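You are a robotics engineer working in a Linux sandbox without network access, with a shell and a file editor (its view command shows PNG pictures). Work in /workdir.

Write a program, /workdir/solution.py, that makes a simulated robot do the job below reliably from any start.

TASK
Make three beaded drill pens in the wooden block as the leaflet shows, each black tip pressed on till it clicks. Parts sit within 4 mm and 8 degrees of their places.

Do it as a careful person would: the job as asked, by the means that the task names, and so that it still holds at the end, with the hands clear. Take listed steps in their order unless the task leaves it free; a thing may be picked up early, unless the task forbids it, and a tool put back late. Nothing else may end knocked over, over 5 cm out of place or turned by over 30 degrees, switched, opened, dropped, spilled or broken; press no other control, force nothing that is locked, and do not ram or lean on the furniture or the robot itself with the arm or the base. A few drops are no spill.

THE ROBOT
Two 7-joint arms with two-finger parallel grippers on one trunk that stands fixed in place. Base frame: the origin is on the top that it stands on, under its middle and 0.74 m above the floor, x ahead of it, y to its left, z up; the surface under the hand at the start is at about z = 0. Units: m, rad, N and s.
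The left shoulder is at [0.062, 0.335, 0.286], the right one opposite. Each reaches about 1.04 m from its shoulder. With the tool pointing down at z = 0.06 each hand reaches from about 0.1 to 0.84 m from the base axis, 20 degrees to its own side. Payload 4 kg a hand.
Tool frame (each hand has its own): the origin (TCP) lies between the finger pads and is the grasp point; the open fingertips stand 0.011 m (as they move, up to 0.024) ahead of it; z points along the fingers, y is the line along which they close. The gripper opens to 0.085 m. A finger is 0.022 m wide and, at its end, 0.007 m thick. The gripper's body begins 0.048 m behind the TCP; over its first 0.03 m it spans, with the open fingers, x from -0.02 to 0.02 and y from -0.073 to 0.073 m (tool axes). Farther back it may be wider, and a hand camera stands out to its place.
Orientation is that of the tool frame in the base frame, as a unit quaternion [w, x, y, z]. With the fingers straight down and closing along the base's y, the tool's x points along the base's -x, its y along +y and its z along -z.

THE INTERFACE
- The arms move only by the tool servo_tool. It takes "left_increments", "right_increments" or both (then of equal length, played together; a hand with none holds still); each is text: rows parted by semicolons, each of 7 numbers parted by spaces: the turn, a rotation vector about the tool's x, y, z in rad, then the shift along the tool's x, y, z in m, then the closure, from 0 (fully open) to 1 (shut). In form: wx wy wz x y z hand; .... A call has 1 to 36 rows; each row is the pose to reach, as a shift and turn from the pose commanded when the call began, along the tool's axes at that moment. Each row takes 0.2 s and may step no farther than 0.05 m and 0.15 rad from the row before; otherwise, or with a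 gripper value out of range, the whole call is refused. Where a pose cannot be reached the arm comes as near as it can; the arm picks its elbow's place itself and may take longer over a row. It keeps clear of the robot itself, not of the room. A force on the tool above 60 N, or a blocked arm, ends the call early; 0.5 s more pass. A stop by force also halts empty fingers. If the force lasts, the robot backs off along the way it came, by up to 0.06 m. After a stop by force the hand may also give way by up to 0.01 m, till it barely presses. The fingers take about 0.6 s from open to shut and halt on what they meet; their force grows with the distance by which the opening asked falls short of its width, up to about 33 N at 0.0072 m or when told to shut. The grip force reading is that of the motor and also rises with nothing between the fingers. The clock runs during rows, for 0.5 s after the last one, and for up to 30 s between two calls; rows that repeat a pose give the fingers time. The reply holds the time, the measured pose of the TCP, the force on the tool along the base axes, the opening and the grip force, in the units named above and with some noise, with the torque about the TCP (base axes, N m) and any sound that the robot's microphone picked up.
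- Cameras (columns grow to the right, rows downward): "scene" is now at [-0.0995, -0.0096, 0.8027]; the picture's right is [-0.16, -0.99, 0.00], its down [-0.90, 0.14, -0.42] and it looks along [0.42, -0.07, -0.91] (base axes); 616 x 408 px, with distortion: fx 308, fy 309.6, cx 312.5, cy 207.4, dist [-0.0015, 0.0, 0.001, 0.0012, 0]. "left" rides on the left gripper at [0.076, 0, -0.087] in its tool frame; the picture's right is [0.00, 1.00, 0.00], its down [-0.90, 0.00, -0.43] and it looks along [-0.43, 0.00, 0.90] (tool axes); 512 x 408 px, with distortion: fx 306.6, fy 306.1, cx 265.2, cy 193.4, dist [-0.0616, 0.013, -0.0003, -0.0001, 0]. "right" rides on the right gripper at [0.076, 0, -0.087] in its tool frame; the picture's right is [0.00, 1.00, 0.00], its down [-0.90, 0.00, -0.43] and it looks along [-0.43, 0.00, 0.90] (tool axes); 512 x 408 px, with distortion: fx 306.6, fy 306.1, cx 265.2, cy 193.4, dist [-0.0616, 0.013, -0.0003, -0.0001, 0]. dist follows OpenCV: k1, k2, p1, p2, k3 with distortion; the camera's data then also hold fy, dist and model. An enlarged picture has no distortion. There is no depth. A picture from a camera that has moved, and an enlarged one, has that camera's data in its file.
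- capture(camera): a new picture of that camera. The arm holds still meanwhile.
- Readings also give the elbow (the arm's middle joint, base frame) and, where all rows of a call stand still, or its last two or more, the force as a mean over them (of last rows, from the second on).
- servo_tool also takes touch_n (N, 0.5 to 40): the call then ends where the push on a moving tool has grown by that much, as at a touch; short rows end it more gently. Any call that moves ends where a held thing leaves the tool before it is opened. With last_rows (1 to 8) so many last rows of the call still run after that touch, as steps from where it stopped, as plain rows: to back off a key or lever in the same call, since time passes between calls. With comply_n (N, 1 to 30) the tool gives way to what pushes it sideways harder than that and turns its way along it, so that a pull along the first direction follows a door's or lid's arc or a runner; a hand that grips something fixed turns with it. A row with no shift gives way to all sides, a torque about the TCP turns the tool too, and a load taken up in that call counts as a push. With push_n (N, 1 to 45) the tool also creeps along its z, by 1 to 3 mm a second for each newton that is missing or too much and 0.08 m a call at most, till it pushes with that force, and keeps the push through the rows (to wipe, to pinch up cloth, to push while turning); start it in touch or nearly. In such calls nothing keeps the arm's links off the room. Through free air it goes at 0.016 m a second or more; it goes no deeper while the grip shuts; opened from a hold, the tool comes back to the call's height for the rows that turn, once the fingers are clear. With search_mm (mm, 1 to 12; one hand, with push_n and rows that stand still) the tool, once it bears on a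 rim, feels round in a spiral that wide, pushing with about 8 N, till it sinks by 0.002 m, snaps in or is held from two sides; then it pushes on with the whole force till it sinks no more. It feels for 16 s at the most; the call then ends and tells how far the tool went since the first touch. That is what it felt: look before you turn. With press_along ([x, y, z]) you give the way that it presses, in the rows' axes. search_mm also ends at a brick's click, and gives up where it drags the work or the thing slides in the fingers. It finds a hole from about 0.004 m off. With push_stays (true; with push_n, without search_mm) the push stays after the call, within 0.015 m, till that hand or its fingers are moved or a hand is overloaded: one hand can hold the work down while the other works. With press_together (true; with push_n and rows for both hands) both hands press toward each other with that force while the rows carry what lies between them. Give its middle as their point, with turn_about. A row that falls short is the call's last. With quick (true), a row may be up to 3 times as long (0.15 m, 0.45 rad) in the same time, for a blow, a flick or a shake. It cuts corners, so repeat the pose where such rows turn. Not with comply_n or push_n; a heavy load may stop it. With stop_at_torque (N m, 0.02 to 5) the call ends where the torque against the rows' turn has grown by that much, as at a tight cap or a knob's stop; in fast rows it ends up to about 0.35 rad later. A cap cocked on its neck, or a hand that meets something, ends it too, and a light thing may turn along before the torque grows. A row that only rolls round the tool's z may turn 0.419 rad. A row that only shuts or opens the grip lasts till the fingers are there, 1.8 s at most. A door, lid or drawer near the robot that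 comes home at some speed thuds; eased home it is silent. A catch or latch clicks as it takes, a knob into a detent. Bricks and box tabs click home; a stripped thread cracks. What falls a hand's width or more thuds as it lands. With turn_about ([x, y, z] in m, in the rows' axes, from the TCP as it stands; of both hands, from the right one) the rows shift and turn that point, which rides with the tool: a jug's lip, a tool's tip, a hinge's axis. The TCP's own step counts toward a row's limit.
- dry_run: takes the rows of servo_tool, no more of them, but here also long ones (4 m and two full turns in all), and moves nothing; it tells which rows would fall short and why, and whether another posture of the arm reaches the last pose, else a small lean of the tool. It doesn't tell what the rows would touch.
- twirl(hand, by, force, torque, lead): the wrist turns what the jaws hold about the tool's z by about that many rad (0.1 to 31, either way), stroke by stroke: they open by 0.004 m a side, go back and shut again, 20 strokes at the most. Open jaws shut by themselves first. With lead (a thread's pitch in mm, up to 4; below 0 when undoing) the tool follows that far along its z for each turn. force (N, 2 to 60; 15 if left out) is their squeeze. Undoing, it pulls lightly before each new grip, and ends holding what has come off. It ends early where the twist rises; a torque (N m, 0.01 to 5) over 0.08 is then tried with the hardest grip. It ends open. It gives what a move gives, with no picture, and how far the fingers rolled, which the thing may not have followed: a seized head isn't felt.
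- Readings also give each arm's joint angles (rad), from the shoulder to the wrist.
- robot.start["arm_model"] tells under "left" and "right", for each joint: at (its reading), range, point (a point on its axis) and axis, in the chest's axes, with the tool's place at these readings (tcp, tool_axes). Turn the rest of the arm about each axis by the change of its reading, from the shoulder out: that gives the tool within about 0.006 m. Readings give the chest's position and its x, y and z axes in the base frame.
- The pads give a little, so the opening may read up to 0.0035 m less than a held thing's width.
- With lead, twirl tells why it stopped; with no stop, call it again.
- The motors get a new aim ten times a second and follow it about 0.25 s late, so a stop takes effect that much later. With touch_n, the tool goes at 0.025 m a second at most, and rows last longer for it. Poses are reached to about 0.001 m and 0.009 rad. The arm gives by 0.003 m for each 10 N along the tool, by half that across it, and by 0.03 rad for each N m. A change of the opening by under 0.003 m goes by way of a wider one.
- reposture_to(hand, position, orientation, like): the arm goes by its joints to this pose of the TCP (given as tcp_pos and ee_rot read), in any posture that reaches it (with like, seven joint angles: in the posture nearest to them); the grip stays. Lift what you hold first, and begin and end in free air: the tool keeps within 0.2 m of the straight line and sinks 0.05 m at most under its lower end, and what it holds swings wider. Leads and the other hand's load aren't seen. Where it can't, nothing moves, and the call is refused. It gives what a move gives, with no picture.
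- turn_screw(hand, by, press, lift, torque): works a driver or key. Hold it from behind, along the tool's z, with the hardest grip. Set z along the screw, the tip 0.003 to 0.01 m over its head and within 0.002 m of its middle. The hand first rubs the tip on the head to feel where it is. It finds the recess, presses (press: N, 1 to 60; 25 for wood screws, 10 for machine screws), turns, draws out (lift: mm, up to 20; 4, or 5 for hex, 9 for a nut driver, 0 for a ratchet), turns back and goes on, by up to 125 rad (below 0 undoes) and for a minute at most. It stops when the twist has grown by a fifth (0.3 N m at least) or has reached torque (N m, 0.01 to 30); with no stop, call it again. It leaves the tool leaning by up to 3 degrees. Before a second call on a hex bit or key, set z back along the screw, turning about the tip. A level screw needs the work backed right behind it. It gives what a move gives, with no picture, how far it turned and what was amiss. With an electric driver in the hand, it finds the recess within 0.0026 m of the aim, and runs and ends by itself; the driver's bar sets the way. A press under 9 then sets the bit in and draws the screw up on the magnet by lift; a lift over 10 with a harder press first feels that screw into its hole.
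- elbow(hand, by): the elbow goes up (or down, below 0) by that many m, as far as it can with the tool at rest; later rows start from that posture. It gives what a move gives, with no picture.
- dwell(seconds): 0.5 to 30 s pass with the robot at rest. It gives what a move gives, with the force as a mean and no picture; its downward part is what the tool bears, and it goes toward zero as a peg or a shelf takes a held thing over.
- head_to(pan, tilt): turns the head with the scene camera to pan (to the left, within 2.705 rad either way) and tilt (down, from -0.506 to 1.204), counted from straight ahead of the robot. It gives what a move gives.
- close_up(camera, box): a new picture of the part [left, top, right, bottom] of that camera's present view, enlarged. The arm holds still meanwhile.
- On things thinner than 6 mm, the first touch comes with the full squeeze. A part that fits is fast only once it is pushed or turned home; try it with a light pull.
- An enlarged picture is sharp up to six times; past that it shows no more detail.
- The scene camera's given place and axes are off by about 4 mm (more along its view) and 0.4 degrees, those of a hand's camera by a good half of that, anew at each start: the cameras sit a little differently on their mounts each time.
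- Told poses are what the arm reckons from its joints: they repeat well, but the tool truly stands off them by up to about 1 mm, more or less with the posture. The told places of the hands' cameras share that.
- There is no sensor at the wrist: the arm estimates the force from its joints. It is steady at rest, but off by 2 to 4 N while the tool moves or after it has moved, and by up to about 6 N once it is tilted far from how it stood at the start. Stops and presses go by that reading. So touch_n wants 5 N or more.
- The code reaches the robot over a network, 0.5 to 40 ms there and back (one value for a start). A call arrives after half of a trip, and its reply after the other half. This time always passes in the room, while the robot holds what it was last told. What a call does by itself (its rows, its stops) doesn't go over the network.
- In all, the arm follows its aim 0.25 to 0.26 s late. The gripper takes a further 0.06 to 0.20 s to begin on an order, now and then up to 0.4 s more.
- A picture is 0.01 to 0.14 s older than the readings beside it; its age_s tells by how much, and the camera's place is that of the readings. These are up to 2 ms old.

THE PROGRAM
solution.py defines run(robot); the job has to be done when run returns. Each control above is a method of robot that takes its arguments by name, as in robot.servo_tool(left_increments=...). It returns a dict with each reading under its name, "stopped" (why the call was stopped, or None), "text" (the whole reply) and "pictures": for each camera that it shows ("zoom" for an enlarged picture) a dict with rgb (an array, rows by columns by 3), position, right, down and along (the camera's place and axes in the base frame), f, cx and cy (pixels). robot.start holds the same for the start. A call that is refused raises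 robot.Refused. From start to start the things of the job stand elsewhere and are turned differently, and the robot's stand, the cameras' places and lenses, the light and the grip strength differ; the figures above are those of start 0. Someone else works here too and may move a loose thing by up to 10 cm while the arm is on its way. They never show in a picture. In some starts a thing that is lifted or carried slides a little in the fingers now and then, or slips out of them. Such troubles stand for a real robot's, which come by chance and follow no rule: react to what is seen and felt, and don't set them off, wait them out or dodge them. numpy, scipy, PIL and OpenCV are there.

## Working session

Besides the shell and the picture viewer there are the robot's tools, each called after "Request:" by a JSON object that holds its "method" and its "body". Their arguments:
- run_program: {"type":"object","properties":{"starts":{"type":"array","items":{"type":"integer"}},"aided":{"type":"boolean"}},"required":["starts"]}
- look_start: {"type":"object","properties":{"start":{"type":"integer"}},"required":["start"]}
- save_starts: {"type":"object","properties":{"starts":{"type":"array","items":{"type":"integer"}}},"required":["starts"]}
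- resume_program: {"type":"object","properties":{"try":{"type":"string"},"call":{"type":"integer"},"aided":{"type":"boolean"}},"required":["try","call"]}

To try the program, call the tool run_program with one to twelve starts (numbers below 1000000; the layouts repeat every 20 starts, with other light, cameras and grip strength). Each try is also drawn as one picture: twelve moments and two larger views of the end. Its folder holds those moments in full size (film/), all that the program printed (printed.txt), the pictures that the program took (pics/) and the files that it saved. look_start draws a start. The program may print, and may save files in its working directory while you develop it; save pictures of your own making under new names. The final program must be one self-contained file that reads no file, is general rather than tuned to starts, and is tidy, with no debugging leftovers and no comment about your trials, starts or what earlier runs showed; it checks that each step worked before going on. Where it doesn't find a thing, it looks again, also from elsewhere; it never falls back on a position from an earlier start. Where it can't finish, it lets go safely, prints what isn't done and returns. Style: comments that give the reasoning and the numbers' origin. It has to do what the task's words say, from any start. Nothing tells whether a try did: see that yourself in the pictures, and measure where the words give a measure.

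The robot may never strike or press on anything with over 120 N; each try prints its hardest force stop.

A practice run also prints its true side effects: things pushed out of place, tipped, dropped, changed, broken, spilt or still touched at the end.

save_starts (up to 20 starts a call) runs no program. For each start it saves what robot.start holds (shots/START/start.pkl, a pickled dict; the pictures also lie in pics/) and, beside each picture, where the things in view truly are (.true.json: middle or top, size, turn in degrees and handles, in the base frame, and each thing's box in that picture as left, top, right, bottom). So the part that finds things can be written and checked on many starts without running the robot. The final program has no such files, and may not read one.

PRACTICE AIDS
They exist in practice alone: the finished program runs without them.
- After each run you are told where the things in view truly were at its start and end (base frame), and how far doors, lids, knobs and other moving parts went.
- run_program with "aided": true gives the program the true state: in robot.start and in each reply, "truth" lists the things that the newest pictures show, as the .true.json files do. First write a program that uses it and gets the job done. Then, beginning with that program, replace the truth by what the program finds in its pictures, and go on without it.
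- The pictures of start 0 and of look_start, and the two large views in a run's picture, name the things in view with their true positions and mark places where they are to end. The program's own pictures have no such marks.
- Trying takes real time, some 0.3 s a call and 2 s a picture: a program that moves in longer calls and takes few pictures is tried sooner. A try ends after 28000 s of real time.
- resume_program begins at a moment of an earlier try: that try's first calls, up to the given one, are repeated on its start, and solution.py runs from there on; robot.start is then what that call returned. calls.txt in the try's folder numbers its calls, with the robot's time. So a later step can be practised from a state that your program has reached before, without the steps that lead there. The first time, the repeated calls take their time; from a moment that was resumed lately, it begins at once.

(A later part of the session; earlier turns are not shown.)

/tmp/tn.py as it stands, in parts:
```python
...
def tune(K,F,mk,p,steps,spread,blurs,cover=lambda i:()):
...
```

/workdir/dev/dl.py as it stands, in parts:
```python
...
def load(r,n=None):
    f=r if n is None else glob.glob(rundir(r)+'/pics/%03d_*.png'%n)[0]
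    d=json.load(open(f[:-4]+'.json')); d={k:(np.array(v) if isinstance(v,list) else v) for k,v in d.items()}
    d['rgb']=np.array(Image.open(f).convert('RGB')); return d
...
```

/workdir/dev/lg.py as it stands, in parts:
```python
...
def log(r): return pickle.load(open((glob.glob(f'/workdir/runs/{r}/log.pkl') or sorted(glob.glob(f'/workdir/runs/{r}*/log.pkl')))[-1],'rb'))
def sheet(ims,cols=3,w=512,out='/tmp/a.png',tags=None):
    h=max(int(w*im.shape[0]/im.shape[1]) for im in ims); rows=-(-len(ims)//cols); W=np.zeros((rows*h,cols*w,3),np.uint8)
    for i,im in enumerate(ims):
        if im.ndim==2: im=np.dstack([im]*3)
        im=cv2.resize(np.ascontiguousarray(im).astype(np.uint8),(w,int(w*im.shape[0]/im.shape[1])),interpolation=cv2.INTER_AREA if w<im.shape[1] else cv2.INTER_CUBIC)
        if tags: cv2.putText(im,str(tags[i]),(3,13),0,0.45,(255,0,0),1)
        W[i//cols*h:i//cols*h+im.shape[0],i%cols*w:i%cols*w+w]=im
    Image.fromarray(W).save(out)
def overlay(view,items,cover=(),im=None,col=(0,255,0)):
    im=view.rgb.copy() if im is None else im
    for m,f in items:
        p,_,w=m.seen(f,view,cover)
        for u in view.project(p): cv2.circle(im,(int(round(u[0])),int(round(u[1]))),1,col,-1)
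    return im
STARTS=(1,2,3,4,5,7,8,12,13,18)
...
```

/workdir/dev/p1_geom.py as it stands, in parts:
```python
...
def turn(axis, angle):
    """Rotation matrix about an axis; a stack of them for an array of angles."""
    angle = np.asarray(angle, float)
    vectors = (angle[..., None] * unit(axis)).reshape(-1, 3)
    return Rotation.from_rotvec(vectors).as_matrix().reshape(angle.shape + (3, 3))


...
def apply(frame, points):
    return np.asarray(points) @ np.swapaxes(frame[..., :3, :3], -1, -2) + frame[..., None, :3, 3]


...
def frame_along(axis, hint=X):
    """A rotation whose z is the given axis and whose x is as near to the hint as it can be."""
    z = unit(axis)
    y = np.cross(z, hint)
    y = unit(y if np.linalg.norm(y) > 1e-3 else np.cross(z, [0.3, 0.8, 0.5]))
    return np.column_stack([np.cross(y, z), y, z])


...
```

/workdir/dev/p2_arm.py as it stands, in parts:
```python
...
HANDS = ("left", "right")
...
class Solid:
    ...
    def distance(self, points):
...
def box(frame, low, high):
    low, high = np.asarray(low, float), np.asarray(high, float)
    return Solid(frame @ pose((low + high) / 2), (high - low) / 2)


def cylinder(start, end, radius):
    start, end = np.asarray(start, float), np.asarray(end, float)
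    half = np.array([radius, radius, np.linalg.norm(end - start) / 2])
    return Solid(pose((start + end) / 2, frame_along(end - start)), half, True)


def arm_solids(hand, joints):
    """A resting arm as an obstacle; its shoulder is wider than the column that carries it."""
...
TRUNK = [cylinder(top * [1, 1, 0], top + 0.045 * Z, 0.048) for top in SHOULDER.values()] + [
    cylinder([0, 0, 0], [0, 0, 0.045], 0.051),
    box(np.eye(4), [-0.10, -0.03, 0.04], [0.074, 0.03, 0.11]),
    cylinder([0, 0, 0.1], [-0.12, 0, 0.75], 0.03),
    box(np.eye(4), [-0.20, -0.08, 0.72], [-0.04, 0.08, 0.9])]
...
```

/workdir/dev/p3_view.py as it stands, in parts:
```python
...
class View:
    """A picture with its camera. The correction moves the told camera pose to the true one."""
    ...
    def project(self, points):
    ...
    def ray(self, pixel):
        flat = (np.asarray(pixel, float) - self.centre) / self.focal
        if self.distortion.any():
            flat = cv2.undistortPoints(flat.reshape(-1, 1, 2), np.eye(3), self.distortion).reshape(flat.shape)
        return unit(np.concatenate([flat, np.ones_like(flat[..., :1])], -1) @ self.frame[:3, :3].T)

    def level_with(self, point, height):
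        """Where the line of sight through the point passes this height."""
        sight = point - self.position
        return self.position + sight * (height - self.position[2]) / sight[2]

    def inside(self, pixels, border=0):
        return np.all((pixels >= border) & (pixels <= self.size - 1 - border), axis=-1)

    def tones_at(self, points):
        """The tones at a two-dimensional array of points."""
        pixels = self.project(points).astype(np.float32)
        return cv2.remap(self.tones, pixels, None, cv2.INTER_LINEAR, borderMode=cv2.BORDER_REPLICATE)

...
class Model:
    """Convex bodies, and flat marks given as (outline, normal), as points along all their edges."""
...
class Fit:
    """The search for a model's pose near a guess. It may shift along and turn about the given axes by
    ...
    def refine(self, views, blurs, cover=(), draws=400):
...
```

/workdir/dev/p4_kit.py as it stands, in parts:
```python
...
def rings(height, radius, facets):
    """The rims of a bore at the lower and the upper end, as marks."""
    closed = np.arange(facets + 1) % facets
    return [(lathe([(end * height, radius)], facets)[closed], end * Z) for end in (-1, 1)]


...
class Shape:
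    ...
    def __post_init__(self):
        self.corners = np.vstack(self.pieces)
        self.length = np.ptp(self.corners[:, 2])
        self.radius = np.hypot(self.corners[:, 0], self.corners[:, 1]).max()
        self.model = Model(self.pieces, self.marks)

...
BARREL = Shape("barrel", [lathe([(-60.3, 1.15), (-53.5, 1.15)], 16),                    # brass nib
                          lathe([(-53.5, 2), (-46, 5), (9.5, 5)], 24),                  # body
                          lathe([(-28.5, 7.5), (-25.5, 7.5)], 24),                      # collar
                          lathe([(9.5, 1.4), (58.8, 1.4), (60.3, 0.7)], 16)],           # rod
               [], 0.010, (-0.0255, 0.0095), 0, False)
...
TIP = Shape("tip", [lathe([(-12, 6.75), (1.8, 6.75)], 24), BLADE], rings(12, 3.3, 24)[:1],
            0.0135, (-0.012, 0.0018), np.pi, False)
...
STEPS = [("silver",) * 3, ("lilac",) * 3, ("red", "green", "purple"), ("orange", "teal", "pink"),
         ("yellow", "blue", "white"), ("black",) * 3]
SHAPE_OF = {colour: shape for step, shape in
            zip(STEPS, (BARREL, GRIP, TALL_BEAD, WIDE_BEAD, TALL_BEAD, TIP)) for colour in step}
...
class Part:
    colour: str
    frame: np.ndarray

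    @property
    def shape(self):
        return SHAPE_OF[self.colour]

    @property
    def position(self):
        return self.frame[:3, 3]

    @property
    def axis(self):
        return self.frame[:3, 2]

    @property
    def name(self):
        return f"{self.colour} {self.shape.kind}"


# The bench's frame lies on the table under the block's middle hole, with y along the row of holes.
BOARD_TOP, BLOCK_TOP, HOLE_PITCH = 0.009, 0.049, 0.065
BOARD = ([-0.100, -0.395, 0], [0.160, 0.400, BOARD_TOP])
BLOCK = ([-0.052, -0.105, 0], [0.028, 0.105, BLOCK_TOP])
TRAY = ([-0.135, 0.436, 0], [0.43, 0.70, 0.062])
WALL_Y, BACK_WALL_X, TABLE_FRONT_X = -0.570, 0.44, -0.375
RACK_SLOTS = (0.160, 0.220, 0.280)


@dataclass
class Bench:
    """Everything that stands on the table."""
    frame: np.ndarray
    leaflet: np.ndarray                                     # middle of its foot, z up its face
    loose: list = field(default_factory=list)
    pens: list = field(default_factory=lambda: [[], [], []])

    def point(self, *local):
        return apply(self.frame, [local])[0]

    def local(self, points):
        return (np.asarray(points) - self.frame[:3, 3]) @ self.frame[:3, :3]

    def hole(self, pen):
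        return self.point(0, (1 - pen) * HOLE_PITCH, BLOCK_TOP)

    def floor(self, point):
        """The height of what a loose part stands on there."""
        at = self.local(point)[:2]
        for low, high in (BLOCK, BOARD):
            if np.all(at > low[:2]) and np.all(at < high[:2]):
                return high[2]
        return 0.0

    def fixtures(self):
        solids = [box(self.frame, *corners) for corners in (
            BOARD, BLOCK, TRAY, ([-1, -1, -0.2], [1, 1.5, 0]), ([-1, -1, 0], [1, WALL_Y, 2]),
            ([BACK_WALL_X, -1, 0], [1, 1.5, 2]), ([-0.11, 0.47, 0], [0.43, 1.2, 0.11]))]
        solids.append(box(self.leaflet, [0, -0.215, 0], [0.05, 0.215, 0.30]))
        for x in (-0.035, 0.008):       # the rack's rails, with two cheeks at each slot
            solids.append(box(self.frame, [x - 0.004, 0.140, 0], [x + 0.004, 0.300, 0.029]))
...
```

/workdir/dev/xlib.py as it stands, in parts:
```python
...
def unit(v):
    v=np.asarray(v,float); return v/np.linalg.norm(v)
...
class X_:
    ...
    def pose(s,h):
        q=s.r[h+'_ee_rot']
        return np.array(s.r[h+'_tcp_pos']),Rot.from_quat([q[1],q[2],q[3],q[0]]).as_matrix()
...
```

View /tmp/a.png

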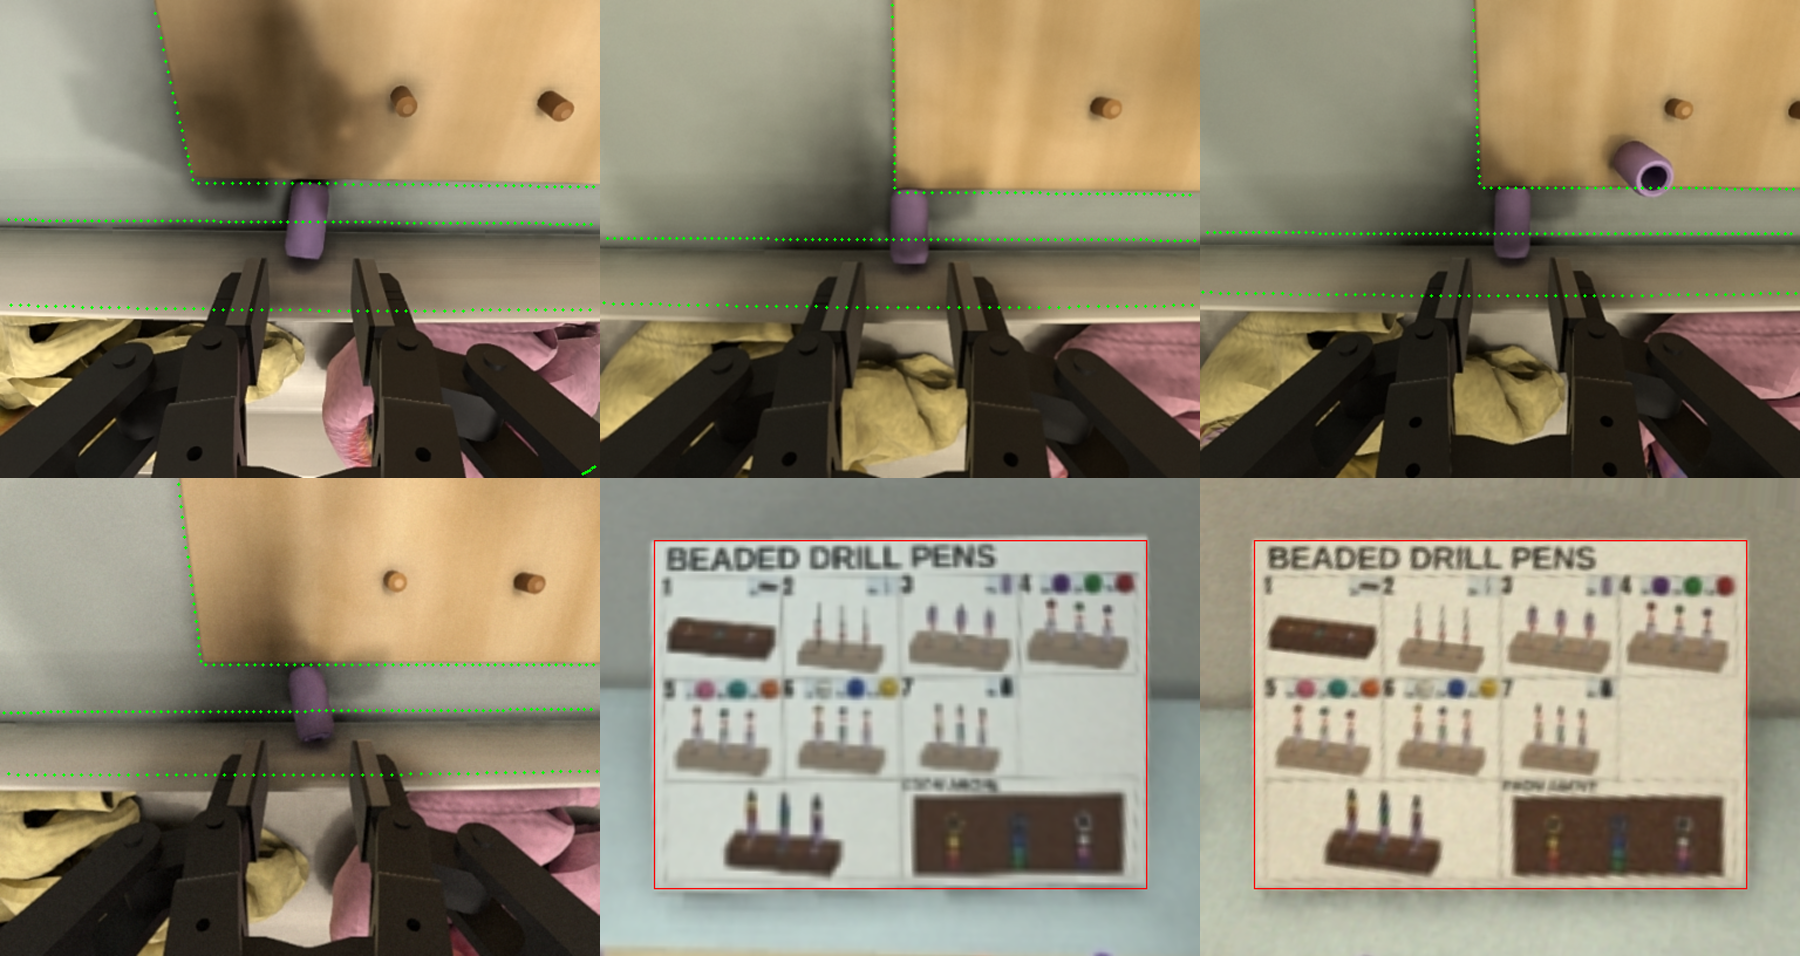

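```bash
cd /workdir
python3 - <<'E'
s=open('dev/p4_kit.py').read()
s=s.replace('''        self.length = np.ptp(self.corners[:, 2])
''','''        self.foot, self.length = self.corners[:, 2].min(), np.ptp(self.corners[:, 2])
''')
s=s.replace('''    colour: str
    frame: np.ndarray

    @property
    def shape''','''    colour: str
    frame: np.ndarray
    score: float = 1.0      # how well the picture that showed it bore it out

    @property
    def shape''')
s=s.replace('''    @property
    def name(self):''','''    @property
    def upright(self):
        return abs(self.axis[2]) > 0.995

    @property
    def name(self):''')
a=s.index("# The bench's frame lies")
s=s[:a]+'''# The bench's frame lies on the table under the block's middle hole, with y along the row of holes.
BOARD_TOP, BLOCK_TOP = 0.009, 0.049
BOARD = ([-0.100, -0.400, 0], [0.160, 0.400, BOARD_TOP])
BLOCK = ([-0.052, -0.105, BOARD_TOP], [0.028, 0.105, BLOCK_TOP])
TRAY = ([-0.135, 0.434, 0], [0.43, 0.70, 0.062])
TABLE = ([-0.375, -0.570, -0.2], [0.44, 0.70, 0])       # walls stand behind it and to its right
HOLES = np.array([(0, y, BLOCK_TOP) for y in (0.065, 0, -0.065)])
DOTS = np.array([hole - x * X for hole in HOLES for x in (0.0185, 0.030, 0.0415)])     # the colour legend
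RAILS, SLOTS = (-0.0336, 0.0095), (0.160, 0.220, 0.280)
# A barrel lies in a slot with its nib forward, or turned round about the middle between the rails.
RACK = np.array([pose([np.mean(RAILS) + 0.017 * way, y, 0.034], frame_along(way * X, Z))
                 for y in SLOTS for way in (-1, 1)])


def cuboid(low, high):
    return np.array([(x, y, z) for x in (low[0], high[0]) for y in (low[1], high[1]) for z in (low[2], high[2])])


def rectangle(left, right, bottom, top):
    return np.array([(0, left, bottom), (0, right, bottom), (0, right, top), (0, left, top), (0, left, bottom)]), -X


CIRCLES = [(centre + rings(1, 5.1, 24)[1][0] * [1, 1, 0], Z) for centre in (*HOLES, *DOTS)]
BLOCK_MODEL = Model([cuboid(*BLOCK)], CIRCLES, 0.002)
BOARD_MODEL = Model([cuboid(*BLOCK), cuboid(*BOARD)], CIRCLES, 0.003)
# The leaflet is an A3 sheet that leans back; the dark view from above is at its lower right.
LEAFLET_LEAN, SHEET, PANEL = 0.56, (0.210, -0.210, 0.003, 0.300), (-0.010, -0.190, 0.014, 0.081)
LEAFLET_MODEL = Model([], [rectangle(*SHEET), rectangle(*PANEL)], 0.004)


@dataclass
class Bench:
    """Everything that stands on the table."""
    frame: np.ndarray
    leaflet: np.ndarray                                     # middle of its foot, z up its face
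    loose: list = field(default_factory=list)
    pens: list = field(default_factory=lambda: [[], [], []])
    decoys: list = field(default_factory=list)              # what a close look showed not to be a part

    @property
    def parts(self):
        return self.loose + sum(self.pens, [])

    def point(self, *local):
        return apply(self.frame, [local])[0]

    def local(self, points):
        return (np.asarray(points) - self.frame[:3, 3]) @ self.frame[:3, :3]

    def over(self, corners, point, border=0.0):
        at = self.local(point)[:2]
        return np.all(at > np.subtract(corners[0][:2], border)) and np.all(at < np.add(corners[1][:2], border))

    def missing(self, colour):
        """How many parts of this colour the pens still lack."""
        return sum(STEPS, ()).count(colour) - sum(part.colour == colour for part in sum(self.pens, []))

    def furniture(self):
        return [box(self.frame, *corners) for corners in (
            BOARD, BLOCK, TRAY, ([-1, -1, -0.2], [1, 1.5, 0]), ([-1, -1, 0], [1, TABLE[0][1], 2]),
            ([TABLE[1][0], -1, 0], [1, 1.5, 2]), ([-0.11, 0.47, 0], [0.43, 1.2, 0.11]))     # cloths in the tray
        ] + [box(self.leaflet, [-0.003, -0.215, 0], [0.05, 0.215, 0.303])]

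    def solids(self, without=None):
        solids = self.furniture()
        for x in RAILS:     # with two cheeks at each slot
            solids.append(box(self.frame, [x - 0.004, 0.140, 0], [x + 0.004, 0.300, 0.0292]))
            solids += [box(self.frame, [x - 0.004, y - 0.0095, 0], [x + 0.004, y + 0.0095, 0.0342]) for y in SLOTS]
        for x in (-0.050, 0.010, 0.070):
            solids.append(cylinder(self.point(x, 0.360, 0), self.point(x, 0.360, 0.026), 0.004))
        for x in (-0.055, 0, 0.055):
            solids += [cylinder(self.point(x, y, 0), self.point(x, y, 0.015), 0.002)
                       for y in (-0.160, -0.215, -0.270, -0.340)]
        return solids + [solid for part in self.parts if part is not without
                         for solid in part.shape.solids(part.frame)]

    def cover(self, point, without=()):
        """The things near this point, which may hide some of what is there."""
        return [(BOARD_MODEL, self.frame)] + [
            (part.shape.model, part.frame) for part in self.parts
            if part not in without and np.linalg.norm((part.position - point)[:2]) < 0.08]
'''
open('dev/p4_kit.py','w').write(s)

s=open('dev/p3_view.py').read()
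s+='''

def best_fit(fits, views, blurs, cover=(), draws=300):
    """Refine rival guesses side by side, and drop the worse half of them after each stage."""
    for blur in blurs:
        fits = sorted((fit.refine(views, [blur], cover, draws) for fit in fits), key=lambda fit: -fit.score)
        fits = fits[:max(len(fits) // 2, 3)]
    return fits[0]
'''
open('dev/p3_view.py','w').write(s)
E
cat > dev/p7_find.py <<'E'


# ------------------------------------------------------------------------------------------------
# Finding things in pictures
# ------------------------------------------------------------------------------------------------

# How each colour shows: its red and its blue against its green, and its brightness against that of
# the floor round it, all as differences of tones. Medians over pictures from all three cameras.
LOOKS = {"silver": (0.11, -0.15, -0.21), "lilac": (0.25, 0.12, -0.45), "red": (1.10, -0.09, -0.11),
         "green": (-0.68, -0.76, -0.32), "purple": (0.58, 0.72, -0.40), "orange": (0.65, -0.92, 0.04),
         "teal": (-0.90, -0.08, -0.24), "pink": (0.60, 0.21, 0.06), "yellow": (0.21, -1.35, 0.06),
         "blue": (-0.35, 0.57, -0.26), "white": (0.04, -0.07, 0.12), "black": (0.10, -0.16, -1.10)}


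def grid(*ranges):
    return [values.ravel() for values in np.meshgrid(*(np.arange(*limits) for limits in ranges))]


def best_matches(view, frames, points, bright):
    """The few frames under which the picture is most nearly bright and dark at the points as told."""
    seen = view.tones_at(apply(frames, points)).mean(-1)
    agreement = unit(seen - seen.mean(-1, keepdims=True)) @ (bright - bright.mean())
    return frames[np.argsort(-agreement)[:8]]


def find_bench(view):
    """The dark block on its pale board, anywhere within the arms' reach."""
    x, y = grid((-0.09, 0.15, 0.012), (-0.13, 0.135, 0.012))
    beyond = np.maximum(np.abs(x + 0.012) - 0.040, np.abs(y) - 0.105)
    points = np.column_stack([x, y, np.where(beyond > 0, BOARD_TOP, BLOCK_TOP)])
    keep = (beyond < -0.004) | (beyond > np.where(x > 0, 0.025, 0.008))     # the block hides what is behind it
    x, y, yaw = grid((0.15, 0.52, 0.012), (-0.3, 0.3, 0.012), (-0.32, 0.33, 0.08))
    frames = best_matches(view, pose(np.column_stack([x, y, 0 * x]), turn(Z, yaw)), points[keep], beyond[keep] > 0)
    return best_fit([Fit(BOARD_MODEL, frame, [0.008, 0.008, 0, 0, 0, 0.04]) for frame in frames],
                    [view], (0.012, 0.006, 0.003))


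def find_leaflet(view, bench_frame):
    """The white sheet with its dark panel, behind the board."""
    y, z = grid((-0.24, 0.25, 0.02), (-0.025, 0.11, 0.014))
    within = [(y < left) & (y > right) & (z > bottom) & (z < top) for left, right, bottom, top in (SHEET, PANEL)]
    points, shades = np.column_stack([0 * y, y, z]), np.select(within[::-1], [0, 1], 0.7)
    x, y, yaw = grid((0.16, 0.36, 0.012), (-0.3, 0.3, 0.012), (-0.32, 0.33, 0.08))
    frames = bench_frame @ pose(np.column_stack([x, y, 0 * x]), turn(Z, yaw) @ turn(Y, LEAFLET_LEAN))
    return best_fit([Fit(LEAFLET_MODEL, frame, [0.008, 0.008, 0, 0, 0.01, 0.04])
                     for frame in best_matches(view, frames, points, shades)], [view], (0.012, 0.006, 0.003))


def hidden(eye, points, solids):
    """Whether one of the solids stands between the eye and each of the points."""
    share = np.linspace(0.2, 1, 60)[:, None] ** 3
    line = points[..., None, :] + share * (eye[..., None, :] - points[..., None, :])
    return np.any([solid.distance(line).min(-1) == 0 for solid in solids], axis=0)


def floors(bench, view, point):
    """The places on the line of sight through the point where a small part could rest, each with the
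    height of its floor. Near an edge there are two."""
    places, covered = [], False
    for corners in (BLOCK, BOARD, TABLE):
        place = view.level_with(point, corners[1][2] + 0.008)
        if bench.over(corners, place, 0.004) and not covered:
            places.append((place, corners[1][2]))
        covered = covered or bench.over(corners, place, -0.004)
    return places


def resting_fits(shape, view, point, floor, spread, standing):
    """Guesses for a part that stands, or else lies, on this floor where the point shows."""
    if standing:
        centre = view.level_with(point, floor - shape.foot)
        return [Fit(shape.model, pose(centre, turn(Z, yaw)), [spread, spread, 0.0003, 0, 0, 0.2 * bool(shape.period)])
                for yaw in np.arange(0, shape.period or 0.1, 0.4)]
    fits, step = [], 0.25 if shape is BARREL else 0.52
    for bearing in np.arange(0, np.pi if shape.reversible else 2 * np.pi, step):
        axes = frame_along([np.cos(bearing), np.sin(bearing), 0], Z)
        centre = view.level_with(point, floor + shape.width / 2)
        # A bead lies on a flat and a tip with its blade any way up; what shows of a barrel is its body.
        if shape is BARREL:
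            fits.append(Fit(shape.model, pose(centre + 0.018 * axes[:, 2], axes),
                            [0.001, spread, 0.012, step / 2, 0.04, 0], axes))
        else:
            fits += [Fit(shape.model, pose(centre, axes @ turn(Z, roll)),
                         [0.0003, spread, spread, step / 2, 0.02, 0.5 * (shape is TIP)], axes)
                     for roll in ((0, np.pi / 2) if shape is TIP else (shape.period / 2,))]
    return fits


def misfit(colour, tones, floor_tones):
    """How far these tones are from the colour's, in units of their usual scatter."""
    red, green, blue = np.median(tones, axis=0)
    seen = np.array([red - green, blue - green, max(red, green, blue) - floor_tones.max()])
    scatter = 0.09 + 0.2 * np.hypot(*LOOKS[colour][:2])
    return np.linalg.norm((seen - LOOKS[colour]) / [scatter, scatter, 0.3 if colour == "black" else 0.22])


def colour_misfit(view, part):
    """The same for what the picture shows within the part's outline."""
    corners = max(part.shape.pieces, key=len) * 0.85
    outline = cv2.convexHull(np.rint(view.project(apply(part.frame, corners))).astype(np.int32))
    within = cv2.fillConvexPoly(np.zeros(view.size[::-1], np.uint8), outline, 1) > 0
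    around = part.position + 0.02 * turn(view.frame[:3, 2], np.arange(0, 6.2, 0.2)) @ view.frame[:3, 0]
    floor_tones = np.median(view.tones_at(around[None])[0], axis=0)
    return misfit(part.colour, view.tones[within], floor_tones) if within.any() else np.inf


def blobs(view):
    """Spots of about a bead's size that are more colourful, brighter or darker than what is round them:
    a point on the line of sight to each, the tones in its middle and those of the floor."""
    scale = view.scale(view.level_with(view.position + view.ray(view.size / 2), 0))
    floor = np.log(cv2.medianBlur(view.rgb, int(0.025 * scale) * 2 + 1).astype(np.float32) + 12)
    change = cv2.GaussianBlur(view.tones, (0, 0), 1) - floor
    grey = change.mean(-1)
    near, reach = int(0.003 * scale) + 1, np.ones((int(0.008 * scale) * 2 + 1,) * 2, np.uint8)
    for contrast in (1.6 * np.linalg.norm(change - grey[..., None], axis=-1) - 0.05, grey, -grey):
        smooth = cv2.GaussianBlur(contrast.clip(0, 0.7), (0, 0), 0.0035 * scale)
        for row, column in np.argwhere((smooth == cv2.dilate(smooth, reach)) & (smooth > 0.06)):
            if view.inside(np.array([column, row]), 0.012 * scale):
                tones = view.tones[row - near:row + near + 1, column - near:column + near + 1]
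                yield view.position + view.ray([column, row]), tones.reshape(-1, 3), floor[row, column]


def sightings(view, bench, blockers):
    """The loose parts that this picture seems to show, with the likeliest of them scored highest."""
    blur = max(1.2 / view.scale(view.level_with(view.position + view.ray(view.size / 2), 0)), 0.0007)
    wanted = [colour for colour in LOOKS if bench.missing(colour)]
    markings = view.project(apply(bench.frame, np.vstack([HOLES, DOTS])))
    found = []

    def judge(colour, fits):
        fit = best_fit(fits, [view], (0.003, 0.0015, blur), bench.cover(fits[0].guess[:3, 3], bench.loose), 150)
        part = Part(colour, fit.frame)
        part.score = fit.score - 0.03 * colour_misfit(view, part) ** 2
        return part

    if "silver" in wanted:
        for slot in (bench.frame @ RACK).reshape(-1, 2, 4, 4):
            if view.inside(view.project(slot[:, :3, 3]), 0.05 * view.scale(slot[0, :3, 3])).all():
                found.append(judge("silver", [Fit(BARREL.model, way, [0.003, 0.002, 0.001, 0, 0, 0.02])
                                              for way in slot]))
    for point, tones, floor_tones in blobs(view):
        places = floors(bench, view, point)
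        if not places or hidden(view.position, places[0][0], blockers):
            continue
        place = places[0][0]
        if np.linalg.norm(markings - view.project(place), axis=-1).min() < 0.006 * view.scale(place):
            continue
        for colour in wanted:
            known = any(part.colour == colour and part.score > 0.4
                        and min(solid.distance(view.level_with(point, part.position[2]))
                                for solid in part.shape.solids(part.frame)) < 0.004 for part in found)
            if not known and misfit(colour, tones, floor_tones) < 2.5:
                shape = SHAPE_OF[colour]
                fits = [fit for _, floor in places for standing in (True, False)[shape is BARREL:]
                        for fit in resting_fits(shape, view, point, floor, 0.003, standing)]
                found.append(judge(colour, fits))
    return found
E
cat > /tmp/d.py <<'E'
exec(open('/workdir/dev/lg.py').read())
out={}
for n in STARTS:
    L=log('011_start%d'%n); Fb=L[-1]['bench']; e0=[e for e in L if e['tag']=='scene wide'][0]; W=View(e0['pic']); t0=time.time()
    fb=find_bench(W); fl=find_leaflet(W,fb.frame); t1=time.time()
    V=[View(e['pic']) for e in L if e['tag']=='scene']
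    V2=[v for v in V if BOARD_MODEL.seen(Fb,v,())[2].sum()>500]
    cam=V[0].told[:3,3]
    f=Fit(BOARD_MODEL,Fb,[0.006,0.006,0.005,0.007,0.007,0.007]).refine(V2,(0.008,0.004,0.002,0.001),draws=500)
    C=np.linalg.inv(V[0].told)@Fb@np.linalg.inv(f.frame)@V[0].told
    print(n,'bench %.2f'%fb.score,(fb.frame-Fb)[:3,3]*1000,'leaf %.2f'%fl.score,(fl.frame-Fb)[:3,3]*1000,'t %.1f'%(t1-t0),'cal %.2f'%f.score,C[:3,3]*1000,np.degrees(Rotation.from_matrix(C[:3,:3]).as_rotvec()),'t %.1f'%(time.time()-t1))
    B=Bench(Fb,Fb@np.linalg.inv(fb.frame)@fl.frame); t0=time.time()
    block=B.furniture()+TRUNK+sum([arm_solids(h,e0['joints'][h]) for h in HANDS],[])
    S=sum([sightings(View(e['pic'],C),B,block) for e in L if e['tag']=='scene'],[])
    out[n]=(B,C,[(p.colour,p.frame,p.score) for p in S]); T=[t for t in L[-1]['truth'] if 'tilt' in t]
    txt=[]
    for c in LOOKS:
        K=[]
        for p in sorted([p for p in S if p.colour==c],key=lambda p:-p.score):
            if all(np.linalg.norm(p.position-q.position)>0.012 for q in K): K.append(p)
        s=''
        for p in K[:B.missing(c)+1]:
            d=min([np.linalg.norm(p.position-t['centre']) for t in T if t['name'].startswith(c)]+[1])*1000
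            s+=' %.2f%s%s'%(p.score,'' if p.upright or c=='silver' else 'L','/%.0f'%d if d<15 else '?')
        txt.append(c[:3]+s)
    print('   ',len(S),'%.1fs'%(time.time()-t0),' | '.join(txt),flush=True)
pickle.dump({n:(o[0].frame,o[0].leaflet,o[1],o[2]) for n,o in out.items()},open('/tmp/sv.pkl','wb'))
E
time python3 /tmp/d.py
```

```text
1 bench 0.67 [ 0.506 -2.43   0.   ] leaf 0.60 [226.826 -11.752   0.   ] t 2.8 cal 0.77 [-1.441  4.486 -4.257] [ 0.247 -0.187 -0.448] t 1.0
    3 0.8s sil 0.46/1 0.45/1 0.41/1 | lil | red | gre | pur | ora | tea | pin | yel | blu | whi | bla
2 bench 0.65 [-6.348  0.731  0.   ] leaf 0.53 [183.984 -81.017   0.   ] t 2.3 cal 0.76 [ 3.766 -0.76   3.76 ] [ 0.341 -0.201 -0.153] t 1.1
    0 0.9s sil | lil | red | gre | pur | ora | tea | pin | yel | blu | whi | bla
3 bench 0.64 [-4.692  7.218  0.   ] leaf 0.61 [213.977  34.08    0.   ] t 1.9 cal 0.76 [-0.669  0.825 -3.731] [0.355 0.434 0.165] t 0.8
    3 0.6s sil 0.51/1 0.49/0 0.47/1 | lil | red | gre | pur | ora | tea | pin | yel | blu | whi | bla
4 bench 0.60 [-3.625 -5.569  0.   ] leaf 0.49 [202.896 -92.152   0.   ] t 1.8 cal 0.77 [-0.39   2.61   4.239] [ 0.415 -0.242  0.3  ] t 1.0
    1 1.0s sil 0.47/0 | lil | red | gre | pur | ora | tea | pin | yel | blu | whi | bla
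5 bench 0.61 [-4.526  4.281  0.   ] leaf 0.60 [238.488 115.584   0.   ] t 2.1 cal 0.79 [-1.06  -1.16  -4.421] [ 0.248  0.255 -0.274] t 0.9
    4 1.3s sil 0.45/1 0.42/1 0.40/1 | lil | red | gre | pur | ora | tea | pin | yel | blu | whi | bla
7 bench 0.66 [-3.275 -2.406  0.   ] leaf 0.51 [201.077 -49.247   0.   ] t 2.7 cal 0.82 [-0.486  1.513  5.008] [ 0.324 -0.168 -0.176] t 0.9
    2 0.7s sil 0.42/1 0.39/1 | lil | red | gre | pur | ora | tea | pin | yel | blu | whi | bla
8 bench 0.62 [7.168 5.442 0.   ] leaf 0.52 [239.625  76.582   0.   ] t 1.9 cal 0.72 [-0.863  6.06  -8.354] [-0.066  0.153 -0.047] t 1.6
    4 1.3s sil 0.45/1 0.44/0 0.43/0 | lil | red | gre | pur | ora | tea | pin | yel | blu | whi | bla
12 bench 0.69 [6.261 2.015 0.   ] leaf 0.56 [218.361 -51.237   0.   ] t 2.2 cal 0.79 [-0.567  4.72  -5.077] [-0.024 -0.107 -0.186] t 1.2
    1 1.2s sil 0.41/0 | lil | red | gre | pur | ora | tea | pin | yel | blu | whi | bla
13 bench 0.63 [0.031 2.99  0.   ] leaf 0.50 [218.349   6.068   0.   ] t 2.3 cal 0.80 [1.293 4.834 4.277] [0.3   0.035 0.014] t 1.1
    2 1.1s sil 0.52/1 0.44/0 | lil | red | gre | pur | ora | tea | pin | yel | blu | whi | bla
18 bench 0.58 [4.63  3.387 0.   ] leaf 0.49 [193.506 -51.111   0.   ] t 2.0 cal 0.68 [-4.742  4.403 -3.918] [-0.019  0.319  0.135] t 1.0
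    3 1.2s sil 0.47/0 0.46/0 0.45/0 | lil | red | gre | pur | ora | tea | pin | yel | blu | whi | bla
real	0m43.666s
user	0m39.569s
sys	0m8.010s
```

```bash
cd /workdir && sed -i 's/share = np.linspace(0.2, 1, 60)\[:, None\] \*\* 3/share = np.linspace(0.2, 0.92, 60)[:, None] ** 3/; s/0.05 \* view.scale(slot\[0, :3, 3\])/0.01 * view.scale(slot[0, :3, 3])/' dev/p7_find.py && time python3 /tmp/d.py | grep -v bench
```

```text
Still running in the background as job /tmp/bash_jobs.1000/5767e49d9bdf (pid 3217).
```

```bash
cd /workdir; J=/tmp/bash_jobs.1000/5767e49d9bdf; cat $J/rc $J/stdout $J/stderr 2>&1 | head -40; ps aux | grep d.py | head -3; grep -n "share = " dev/p7_find.py
```

```text
0
    534 68.8s sil 0.65? 0.63? 0.62? 0.59? | lil 0.71/0 0.62/1 0.37L? 0.22? | red 0.40/1 0.24L? | gre 0.37/1 | pur 0.40/1 | ora 0.36L/2 0.24L? | tea 0.34L/2 | pin 0.44/1 0.10L? | yel 0.45/1 0.37? | blu 0.42/1 | whi 0.37L/1 0.32? | bla 0.64? 0.57? 0.54/1 0.24L?
    616 90.8s sil 0.60? 0.59? 0.59? 0.54? | lil 0.77/1 0.77/0 0.76/1 0.20L? | red 0.51/0 0.23L? | gre 0.42/1 0.12L? | pur 0.44/1 | ora 0.47/0 0.07L? | tea 0.42/1 | pin 0.36L/2 | yel 0.39/1 0.38? | blu 0.47/1 | whi 0.62L? 0.62L? | bla 0.64? 0.61? 0.56/1 0.13L?
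    834 81.9s sil 0.70? 0.70? 0.59? 0.55? | lil 0.66/1 0.58/1 0.17L? 0.09L? | red 0.51/1 0.27L? | gre 0.47/1 | pur 0.40L/1 0.12? | ora 0.49L/2 0.17L? | tea 0.36/2 | pin 0.40L/2 0.21? | yel 0.42L? 0.37L/0 | blu 0.44/12 | whi 0.37/1 0.31L? | bla 0.59/1 0.53L/1 0.53/1 0.09L?
    792 73.4s sil 0.54? 0.51? 0.51? 0.49? | lil 0.73/1 0.58/1 0.57/1 0.12L? | red 0.46/1 0.27? | gre 0.41/1 | pur 0.38L/1 0.11L? | ora 0.37L/3 0.16L? | tea 0.41/2 | pin 0.46/1 -0.12? | yel 0.39/1 0.36? | blu 0.40/1 | whi 0.45? 0.42/1 | bla 0.63/1 0.61? 0.46L? 0.07?
    802 86.8s sil 0.52? 0.46? 0.46? 0.45? | lil 0.75/1 0.71/0 0.64/1 0.04? | red 0.49/1 0.27? | gre 0.39/1 | pur 0.44/1 | ora 0.43/1 0.18L? | tea 0.32L/1 | pin 0.47/1 0.18? | yel 0.41? 0.40L/2 | blu 0.43L/1 | whi 0.42/1 0.28L? | bla 0.59? 0.57/0 0.54? 0.15?
    493 58.0s sil 0.62? 0.52? 0.48/1 0.45? | lil 0.77/1 0.66/2 0.65/1 0.12? | red 0.45/2 0.25L? | gre 0.36L/1 0.26? | pur 0.46/13 | ora 0.44L? 0.40/1 | tea 0.40/1 | pin 0.42/1 0.05? | yel 0.38/1 0.38L? | blu 0.40/1 | whi 0.40/1 0.29L? | bla 0.55/1 0.55? 0.48L? 0.00L?
    899 120.6s sil 0.60? 0.50? 0.47/1 0.46? | lil 0.75/1 0.66/1 0.44L/1 0.15? | red 0.52/1 0.26L? | gre 0.48/1 | pur 0.45/1 | ora 0.55L? 0.52/10 | tea 0.40L/3 | pin 0.46/1 0.13L? | yel 0.40? 0.39/1 | blu 0.43/1 | whi 0.33L/0 0.29L? | bla 0.63/1 0.55/1 0.49/10 0.16L?
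    592 56.2s sil 0.58? 0.56? 0.50/1 0.50/1 | lil 0.69/1 0.64/1 0.41L? 0.23L? | red 0.53/1 0.26? | gre 0.45/1 0.14L? | pur 0.51/1 | ora 0.64L? 0.57L? | tea 0.40L/1 | pin 0.43/1 0.20? | yel 0.34? 0.29/1 | blu 0.45/1 | whi 0.40/1 0.28L? | bla 0.64? 0.63? 0.58/0 0.11L?
    756 67.1s sil 0.59? 0.56? 0.52/1 0.49? | lil 0.75/0 0.09L? 0.06? 0.05? | red 0.40L/1 0.26L? | gre 0.44/1 | pur 0.48/1 | ora 0.37/1 0.23? | tea 0.39/1 | pin 0.38L/2 0.10L? | yel 0.51/1 0.38? | blu 0.46L/1 | whi 0.38/1 0.37L? | bla 0.58/1 0.58/0 0.51? 0.13L?
    609 64.1s sil 0.55? 0.54? 0.51? 0.47/1 | lil 0.75/1 0.74/1 0.64/1 0.22L? | red 0.45/2 0.32L? | gre 0.46/2 | pur 0.42/2 | ora 0.51L? 0.50? | tea 0.33L/2 | pin 0.40L/2 | yel 0.43? 0.41L/1 | blu 0.40L/1 | whi 0.41/2 0.26L? | bla 0.55/3 0.54? 0.53L? 0.11?

real	13m18.239s
user	13m10.890s
sys	0m8.721s
agent     3430  0.0  0.0   4320  2636 ?        S    11:52   0:00 grep d.py
51:    share = np.linspace(0.2, 0.92, 60)[:, None] ** 3
```

```bash
cd /workdir && python3 - <<'E'
s=open('dev/p7_find.py').read()
a=s.index('def hidden('); b=s.index('def floors(')
s=s[:a]+'''def hidden(eye, points, solids):
    """Whether one of the solids stands between the eye and each of the points."""
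    sight = (eye - points)[..., None, :]
    line = points[..., None, :] + unit(sight) * np.geomspace(0.004, 0.8 * np.linalg.norm(sight, axis=-1).min(), 60)[:, None]
    return np.any([solid.distance(line).min(-1) < 0.001 for solid in solids], axis=0)


'''+s[b:]
a=s.index('def blobs(')
s=s[:a]+'''def table_scale(view):
    return view.scale(view.level_with(view.position + view.ray(view.size / 2), 0))


def blobs(view):
    """Spots of about a bead's size that are more colourful, brighter or darker than what is round them:
    how marked each is, a point on the line of sight to it, the tones in its middle and those round it."""
    scale = table_scale(view)
    floor = np.log(cv2.medianBlur(view.rgb, int(0.025 * scale) * 2 + 1).astype(np.float32) + 12)
    change = cv2.GaussianBlur(view.tones, (0, 0), 1) - floor
    grey = change.mean(-1)
    near, reach = int(0.003 * scale) + 1, np.ones((int(0.008 * scale) * 2 + 1,) * 2, np.uint8)
    for contrast in (1.6 * np.linalg.norm(change - grey[..., None], axis=-1), 2 * grey, -grey):
        smooth = cv2.GaussianBlur(contrast.clip(0, 1), (0, 0), 0.0055 * scale)
        # The lesser of the two curvatures: a spot falls off every way, an edge or a seam only one way.
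        xx, yy, xy = (cv2.Sobel(smooth, -1, *order, scale=(0.0055 * scale) ** 2 / 4)
                      for order in ((2, 0), (0, 2), (1, 1)))
        marked = cv2.GaussianBlur(-(xx + yy) - np.hypot(xx - yy, 2 * xy), (0, 0), 1)
        for row, column in np.argwhere((marked == cv2.dilate(marked, reach)) & (marked > 0.04)):
            if view.inside(np.array([column, row]), 0.014 * scale):
                tones = view.tones[row - near:row + near + 1, column - near:column + near + 1].reshape(-1, 3)
                yield marked[row, column], view, view.position + view.ray([column, row]), tones, floor[row, column]


def judged(view, bench, colour, fits):
    """The best of the guesses, as a part. Its score is that of its edges, less for a wrong colour."""
    blurs = (0.003, 0.0015, max(1 / table_scale(view), 0.0007))
    fit = best_fit(fits, [view], blurs, bench.cover(fits[0].guess[:3, 3], bench.loose), draws=150)
    part = Part(colour, fit.frame)
    part.score = fit.score - 0.03 * colour_misfit(view, part) ** 2
    return part


def covers(part, view, point, border):
    sight = view.position + np.outer(np.linalg.norm(part.position - view.position) + np.arange(-0.03, 0.03, 0.003),
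                                     unit(point - view.position))
    return min(solid.distance(sight).min() for solid in part.shape.solids(part.frame)) <= border


def sightings(views, bench, blockers):
    """The loose parts that these pictures seem to show."""
    wanted, found = [colour for colour in LOOKS if bench.missing(colour)], []
    for slot in (bench.frame @ RACK).reshape(-1, 2, 4, 4) if "silver" in wanted else ():
        middle = slot[:, :3, 3].mean(0)
        view = min(views, key=lambda view: np.abs(view.project(middle) / view.size - 0.5).max())
        if view.inside(view.project(middle), 0.03 * view.scale(middle)):
            part = judged(view, bench, "silver", [Fit(BARREL.model, way, [0.003, 0.001, 0.0005, 0, 0, 0.01])
                                                  for way in slot])
            found += [part] * bool(part.score > 0.3)
    if len(found) >= bench.missing("silver") > 0:
        wanted.remove("silver")
    markings = apply(bench.frame, np.vstack([HOLES, DOTS]))
    for _, view, point, tones, floor_tones in sorted((blob for view in views for blob in blobs(view)),
                                                     key=lambda blob: -blob[0]):
        places = floors(bench, view, point)
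        if (not places or any(part.score > 0.3 and covers(part, view, point, 0.004) for part in found)
                or np.linalg.norm(markings - view.level_with(point, BLOCK_TOP), axis=-1).min() < 0.008
                or hidden(view.position, places[0][0], blockers)):
            continue
        rivals = [judged(view, bench, colour, [
            fit for _, floor in places for standing in (True, False)[colour == "silver":]
            for fit in resting_fits(SHAPE_OF[colour], view, point, floor, 0.003, standing)])
            for colour in wanted if misfit(colour, tones, floor_tones) < 2.5]
        found += sorted(rivals, key=lambda part: part.score)[-1:]
    return found
'''
open('dev/p7_find.py','w').write(s)
E
cat > /tmp/d.py <<'E'
exec(open('/workdir/dev/lg.py').read())
SV=pickle.load(open('/tmp/sv.pkl','rb')); ims=[]
for n in (map(int,sys.argv[1:]) if len(sys.argv)>1 else STARTS):
    L=log('011_start%d'%n); e0=[e for e in L if e['tag']=='scene wide'][0]
    Fb,Fl,C,_=SV[n]; B=Bench(Fb,Fl); t0=time.time()
    block=B.solids()+TRUNK+sum([arm_solids(h,e0['joints'][h]) for h in HANDS],[])
    V=[View(e['pic'],C) for e in L if e['tag']=='scene']
    S=sightings(V,B,block); t1=time.time()
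    T=[t for t in L[-1]['truth'] if 'tilt' in t]; txt=[]
    for c in LOOKS:
        K=sorted([p for p in S if p.colour==c],key=lambda p:-p.score); s=''
        for p in K[:B.missing(c)+1]:
            d=min([np.linalg.norm(p.position-t['centre']) for t in T if t['name'].startswith(c)]+[1])*1000
            s+=' %.2f%s%s'%(p.score,'' if p.upright or c=='silver' else 'L','/%.0f'%d if d<15 else '?')
            if d>=15 and p.score>0.22 or 4<d<15:
                v=min(V,key=lambda v:np.abs(v.project(p.position)/v.size-0.5).max()); im=cv2.getRectSubPix(overlay(v,[(p.shape.model,p.frame)],col=(0,255,0)) if 0 else v.rgb,(70,70),tuple(map(float,v.project(p.position)))); im=cv2.resize(im,(180,180),interpolation=cv2.INTER_CUBIC); cv2.putText(im,'%d %s %.2f %.0f'%(n,c,p.score,min(d,99)),(2,14),0,0.5,(255,0,0),1); ims.append(im)
        txt.append(c[:3]+s)
    print(n,len(S),'%.1fs'%(t1-t0),' | '.join(txt),flush=True)
sheet(ims[:50],10,180)
E
time timeout 500 python3 /tmp/d.py
```

```text
1 112 10.4s sil 0.46/1 0.45/1 0.43/0 | lil 0.71/0 0.62/1 0.38L? 0.18L? | red 0.40/1 | gre 0.36/1 | pur 0.40/1 | ora | tea 0.34L/2 | pin 0.44/1 0.09L? | yel 0.45/1 0.37? | blu 0.42/1 | whi 0.56L? 0.46L? | bla 0.63? 0.57/1 0.55? 0.05L?
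2 94 11.3s sil 0.51/1 0.48/1 0.44/0 | lil 0.77/1 0.77/0 0.75/1 0.08L? | red 0.51/0 | gre 0.42/1 | pur 0.43/1 | ora 0.47/0 -0.04L? | tea 0.42/1 | pin 0.39/1 | yel 0.39/1 | blu 0.46/1 | whi 0.60L? 0.56L? | bla 0.63? 0.58? 0.56/1 0.03L?
3 120 11.0s sil 0.50/0 0.49/0 0.47/1 | lil 0.64/0 0.58/1 0.14L/7 0.08L/5 | red 0.51/1 | gre 0.41L/1 | pur 0.41L/1 | ora 0.61? 0.56L? | tea 0.35/2 | pin 0.40/1 0.07L? | yel 0.37L/0 | blu 0.43/1 | whi 0.32L/2 0.32L? | bla 0.57/1 0.54/1 0.53L/1 0.09L?
4 89 10.7s sil 0.47/0 0.44/0 0.40/0 | lil 0.73/1 0.58/1 0.57/1 -0.15L? | red 0.44/1 | gre 0.41/1 | pur 0.37L/1 | ora 0.38L/3 -0.03L? | tea 0.39/2 | pin 0.46/1 | yel 0.38/1 | blu 0.40/1 | whi 0.42/1 0.32L? | bla 0.61? 0.61/1 0.47L? 0.10L?
5 101 11.4s sil 0.44/1 0.43/1 0.40/1 | lil 0.74/1 0.69/0 0.64/0 | red 0.49/1 | gre 0.40/1 | pur 0.43/1 | ora 0.46? 0.40L? | tea 0.30L/1 0.29L/2 | pin 0.47/1 | yel 0.38L/2 0.38? | blu 0.42L/1 | whi 0.42/1 0.29L? | bla 0.59? 0.56/0 0.52? 0.15?
7 86 8.0s sil 0.48/1 0.42/1 0.40/1 | lil 0.77/1 0.66/2 0.66/1 0.08? | red 0.49/13 | gre 0.36L/2 | pur 0.46/13 | ora 0.55L? 0.50L? | tea 0.40/1 | pin 0.37L/2 | yel 0.38/1 | blu 0.40/1 | whi 0.40/1 0.30L? | bla 0.56/1 0.50? 0.48L? 0.44L?
8 113 11.6s sil 0.45/1 0.43/0 0.43/0 | lil 0.74/1 0.66/1 0.44L/1 0.01? | red 0.54L/1 | gre 0.48/1 | pur 0.42/1 | ora 0.52L? 0.51/11 | tea 0.40L/3 | pin 0.45/1 | yel 0.39/1 | blu 0.43/1 | whi 0.33L/0 0.28L? | bla 0.58/1 0.56/1 0.50/10 0.14L?
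12 98 12.2s sil 0.49/0 0.49/0 0.38/0 | lil 0.68/0 0.61/2 0.14L/8 0.02L? | red 0.53/1 | gre 0.43/0 | pur 0.50/1 | ora 0.55L? 0.42/1 | tea 0.41L/1 | pin 0.43/1 0.13L? | yel 0.30/1 0.29/1 | blu 0.44/1 | whi 0.40/1 0.28L? | bla 0.63? 0.62? 0.59/0 -0.52L?
13 114 12.2s sil 0.52/1 0.46/1 0.44/0 | lil 0.75/0 -0.10L? | red 0.41L/1 | gre 0.43/1 | pur 0.47/1 | ora 0.52? 0.51L? | tea 0.39/1 | pin 0.37L/2 0.12L? | yel 0.51/1 | blu 0.46L/1 | whi 0.33L/1 0.29L? | bla 0.58/1 0.56/1 0.53? 0.44?
18 101 10.7s sil 0.48/0 0.45/1 0.44/1 | lil 0.75/1 0.73/1 0.64/1 -0.07L? | red 0.45/2 | gre 0.46/2 | pur 0.41/2 | ora 0.47L? 0.45? | tea 0.33L/3 | pin 0.40L/2 | yel 0.43? 0.39L/1 | blu 0.44/2 | whi 0.39/2 0.22L? | bla 0.56/3 0.54? 0.53L? 0.15L?
real	1m52.054s
user	1m48.587s
sys	0m0.746s
```

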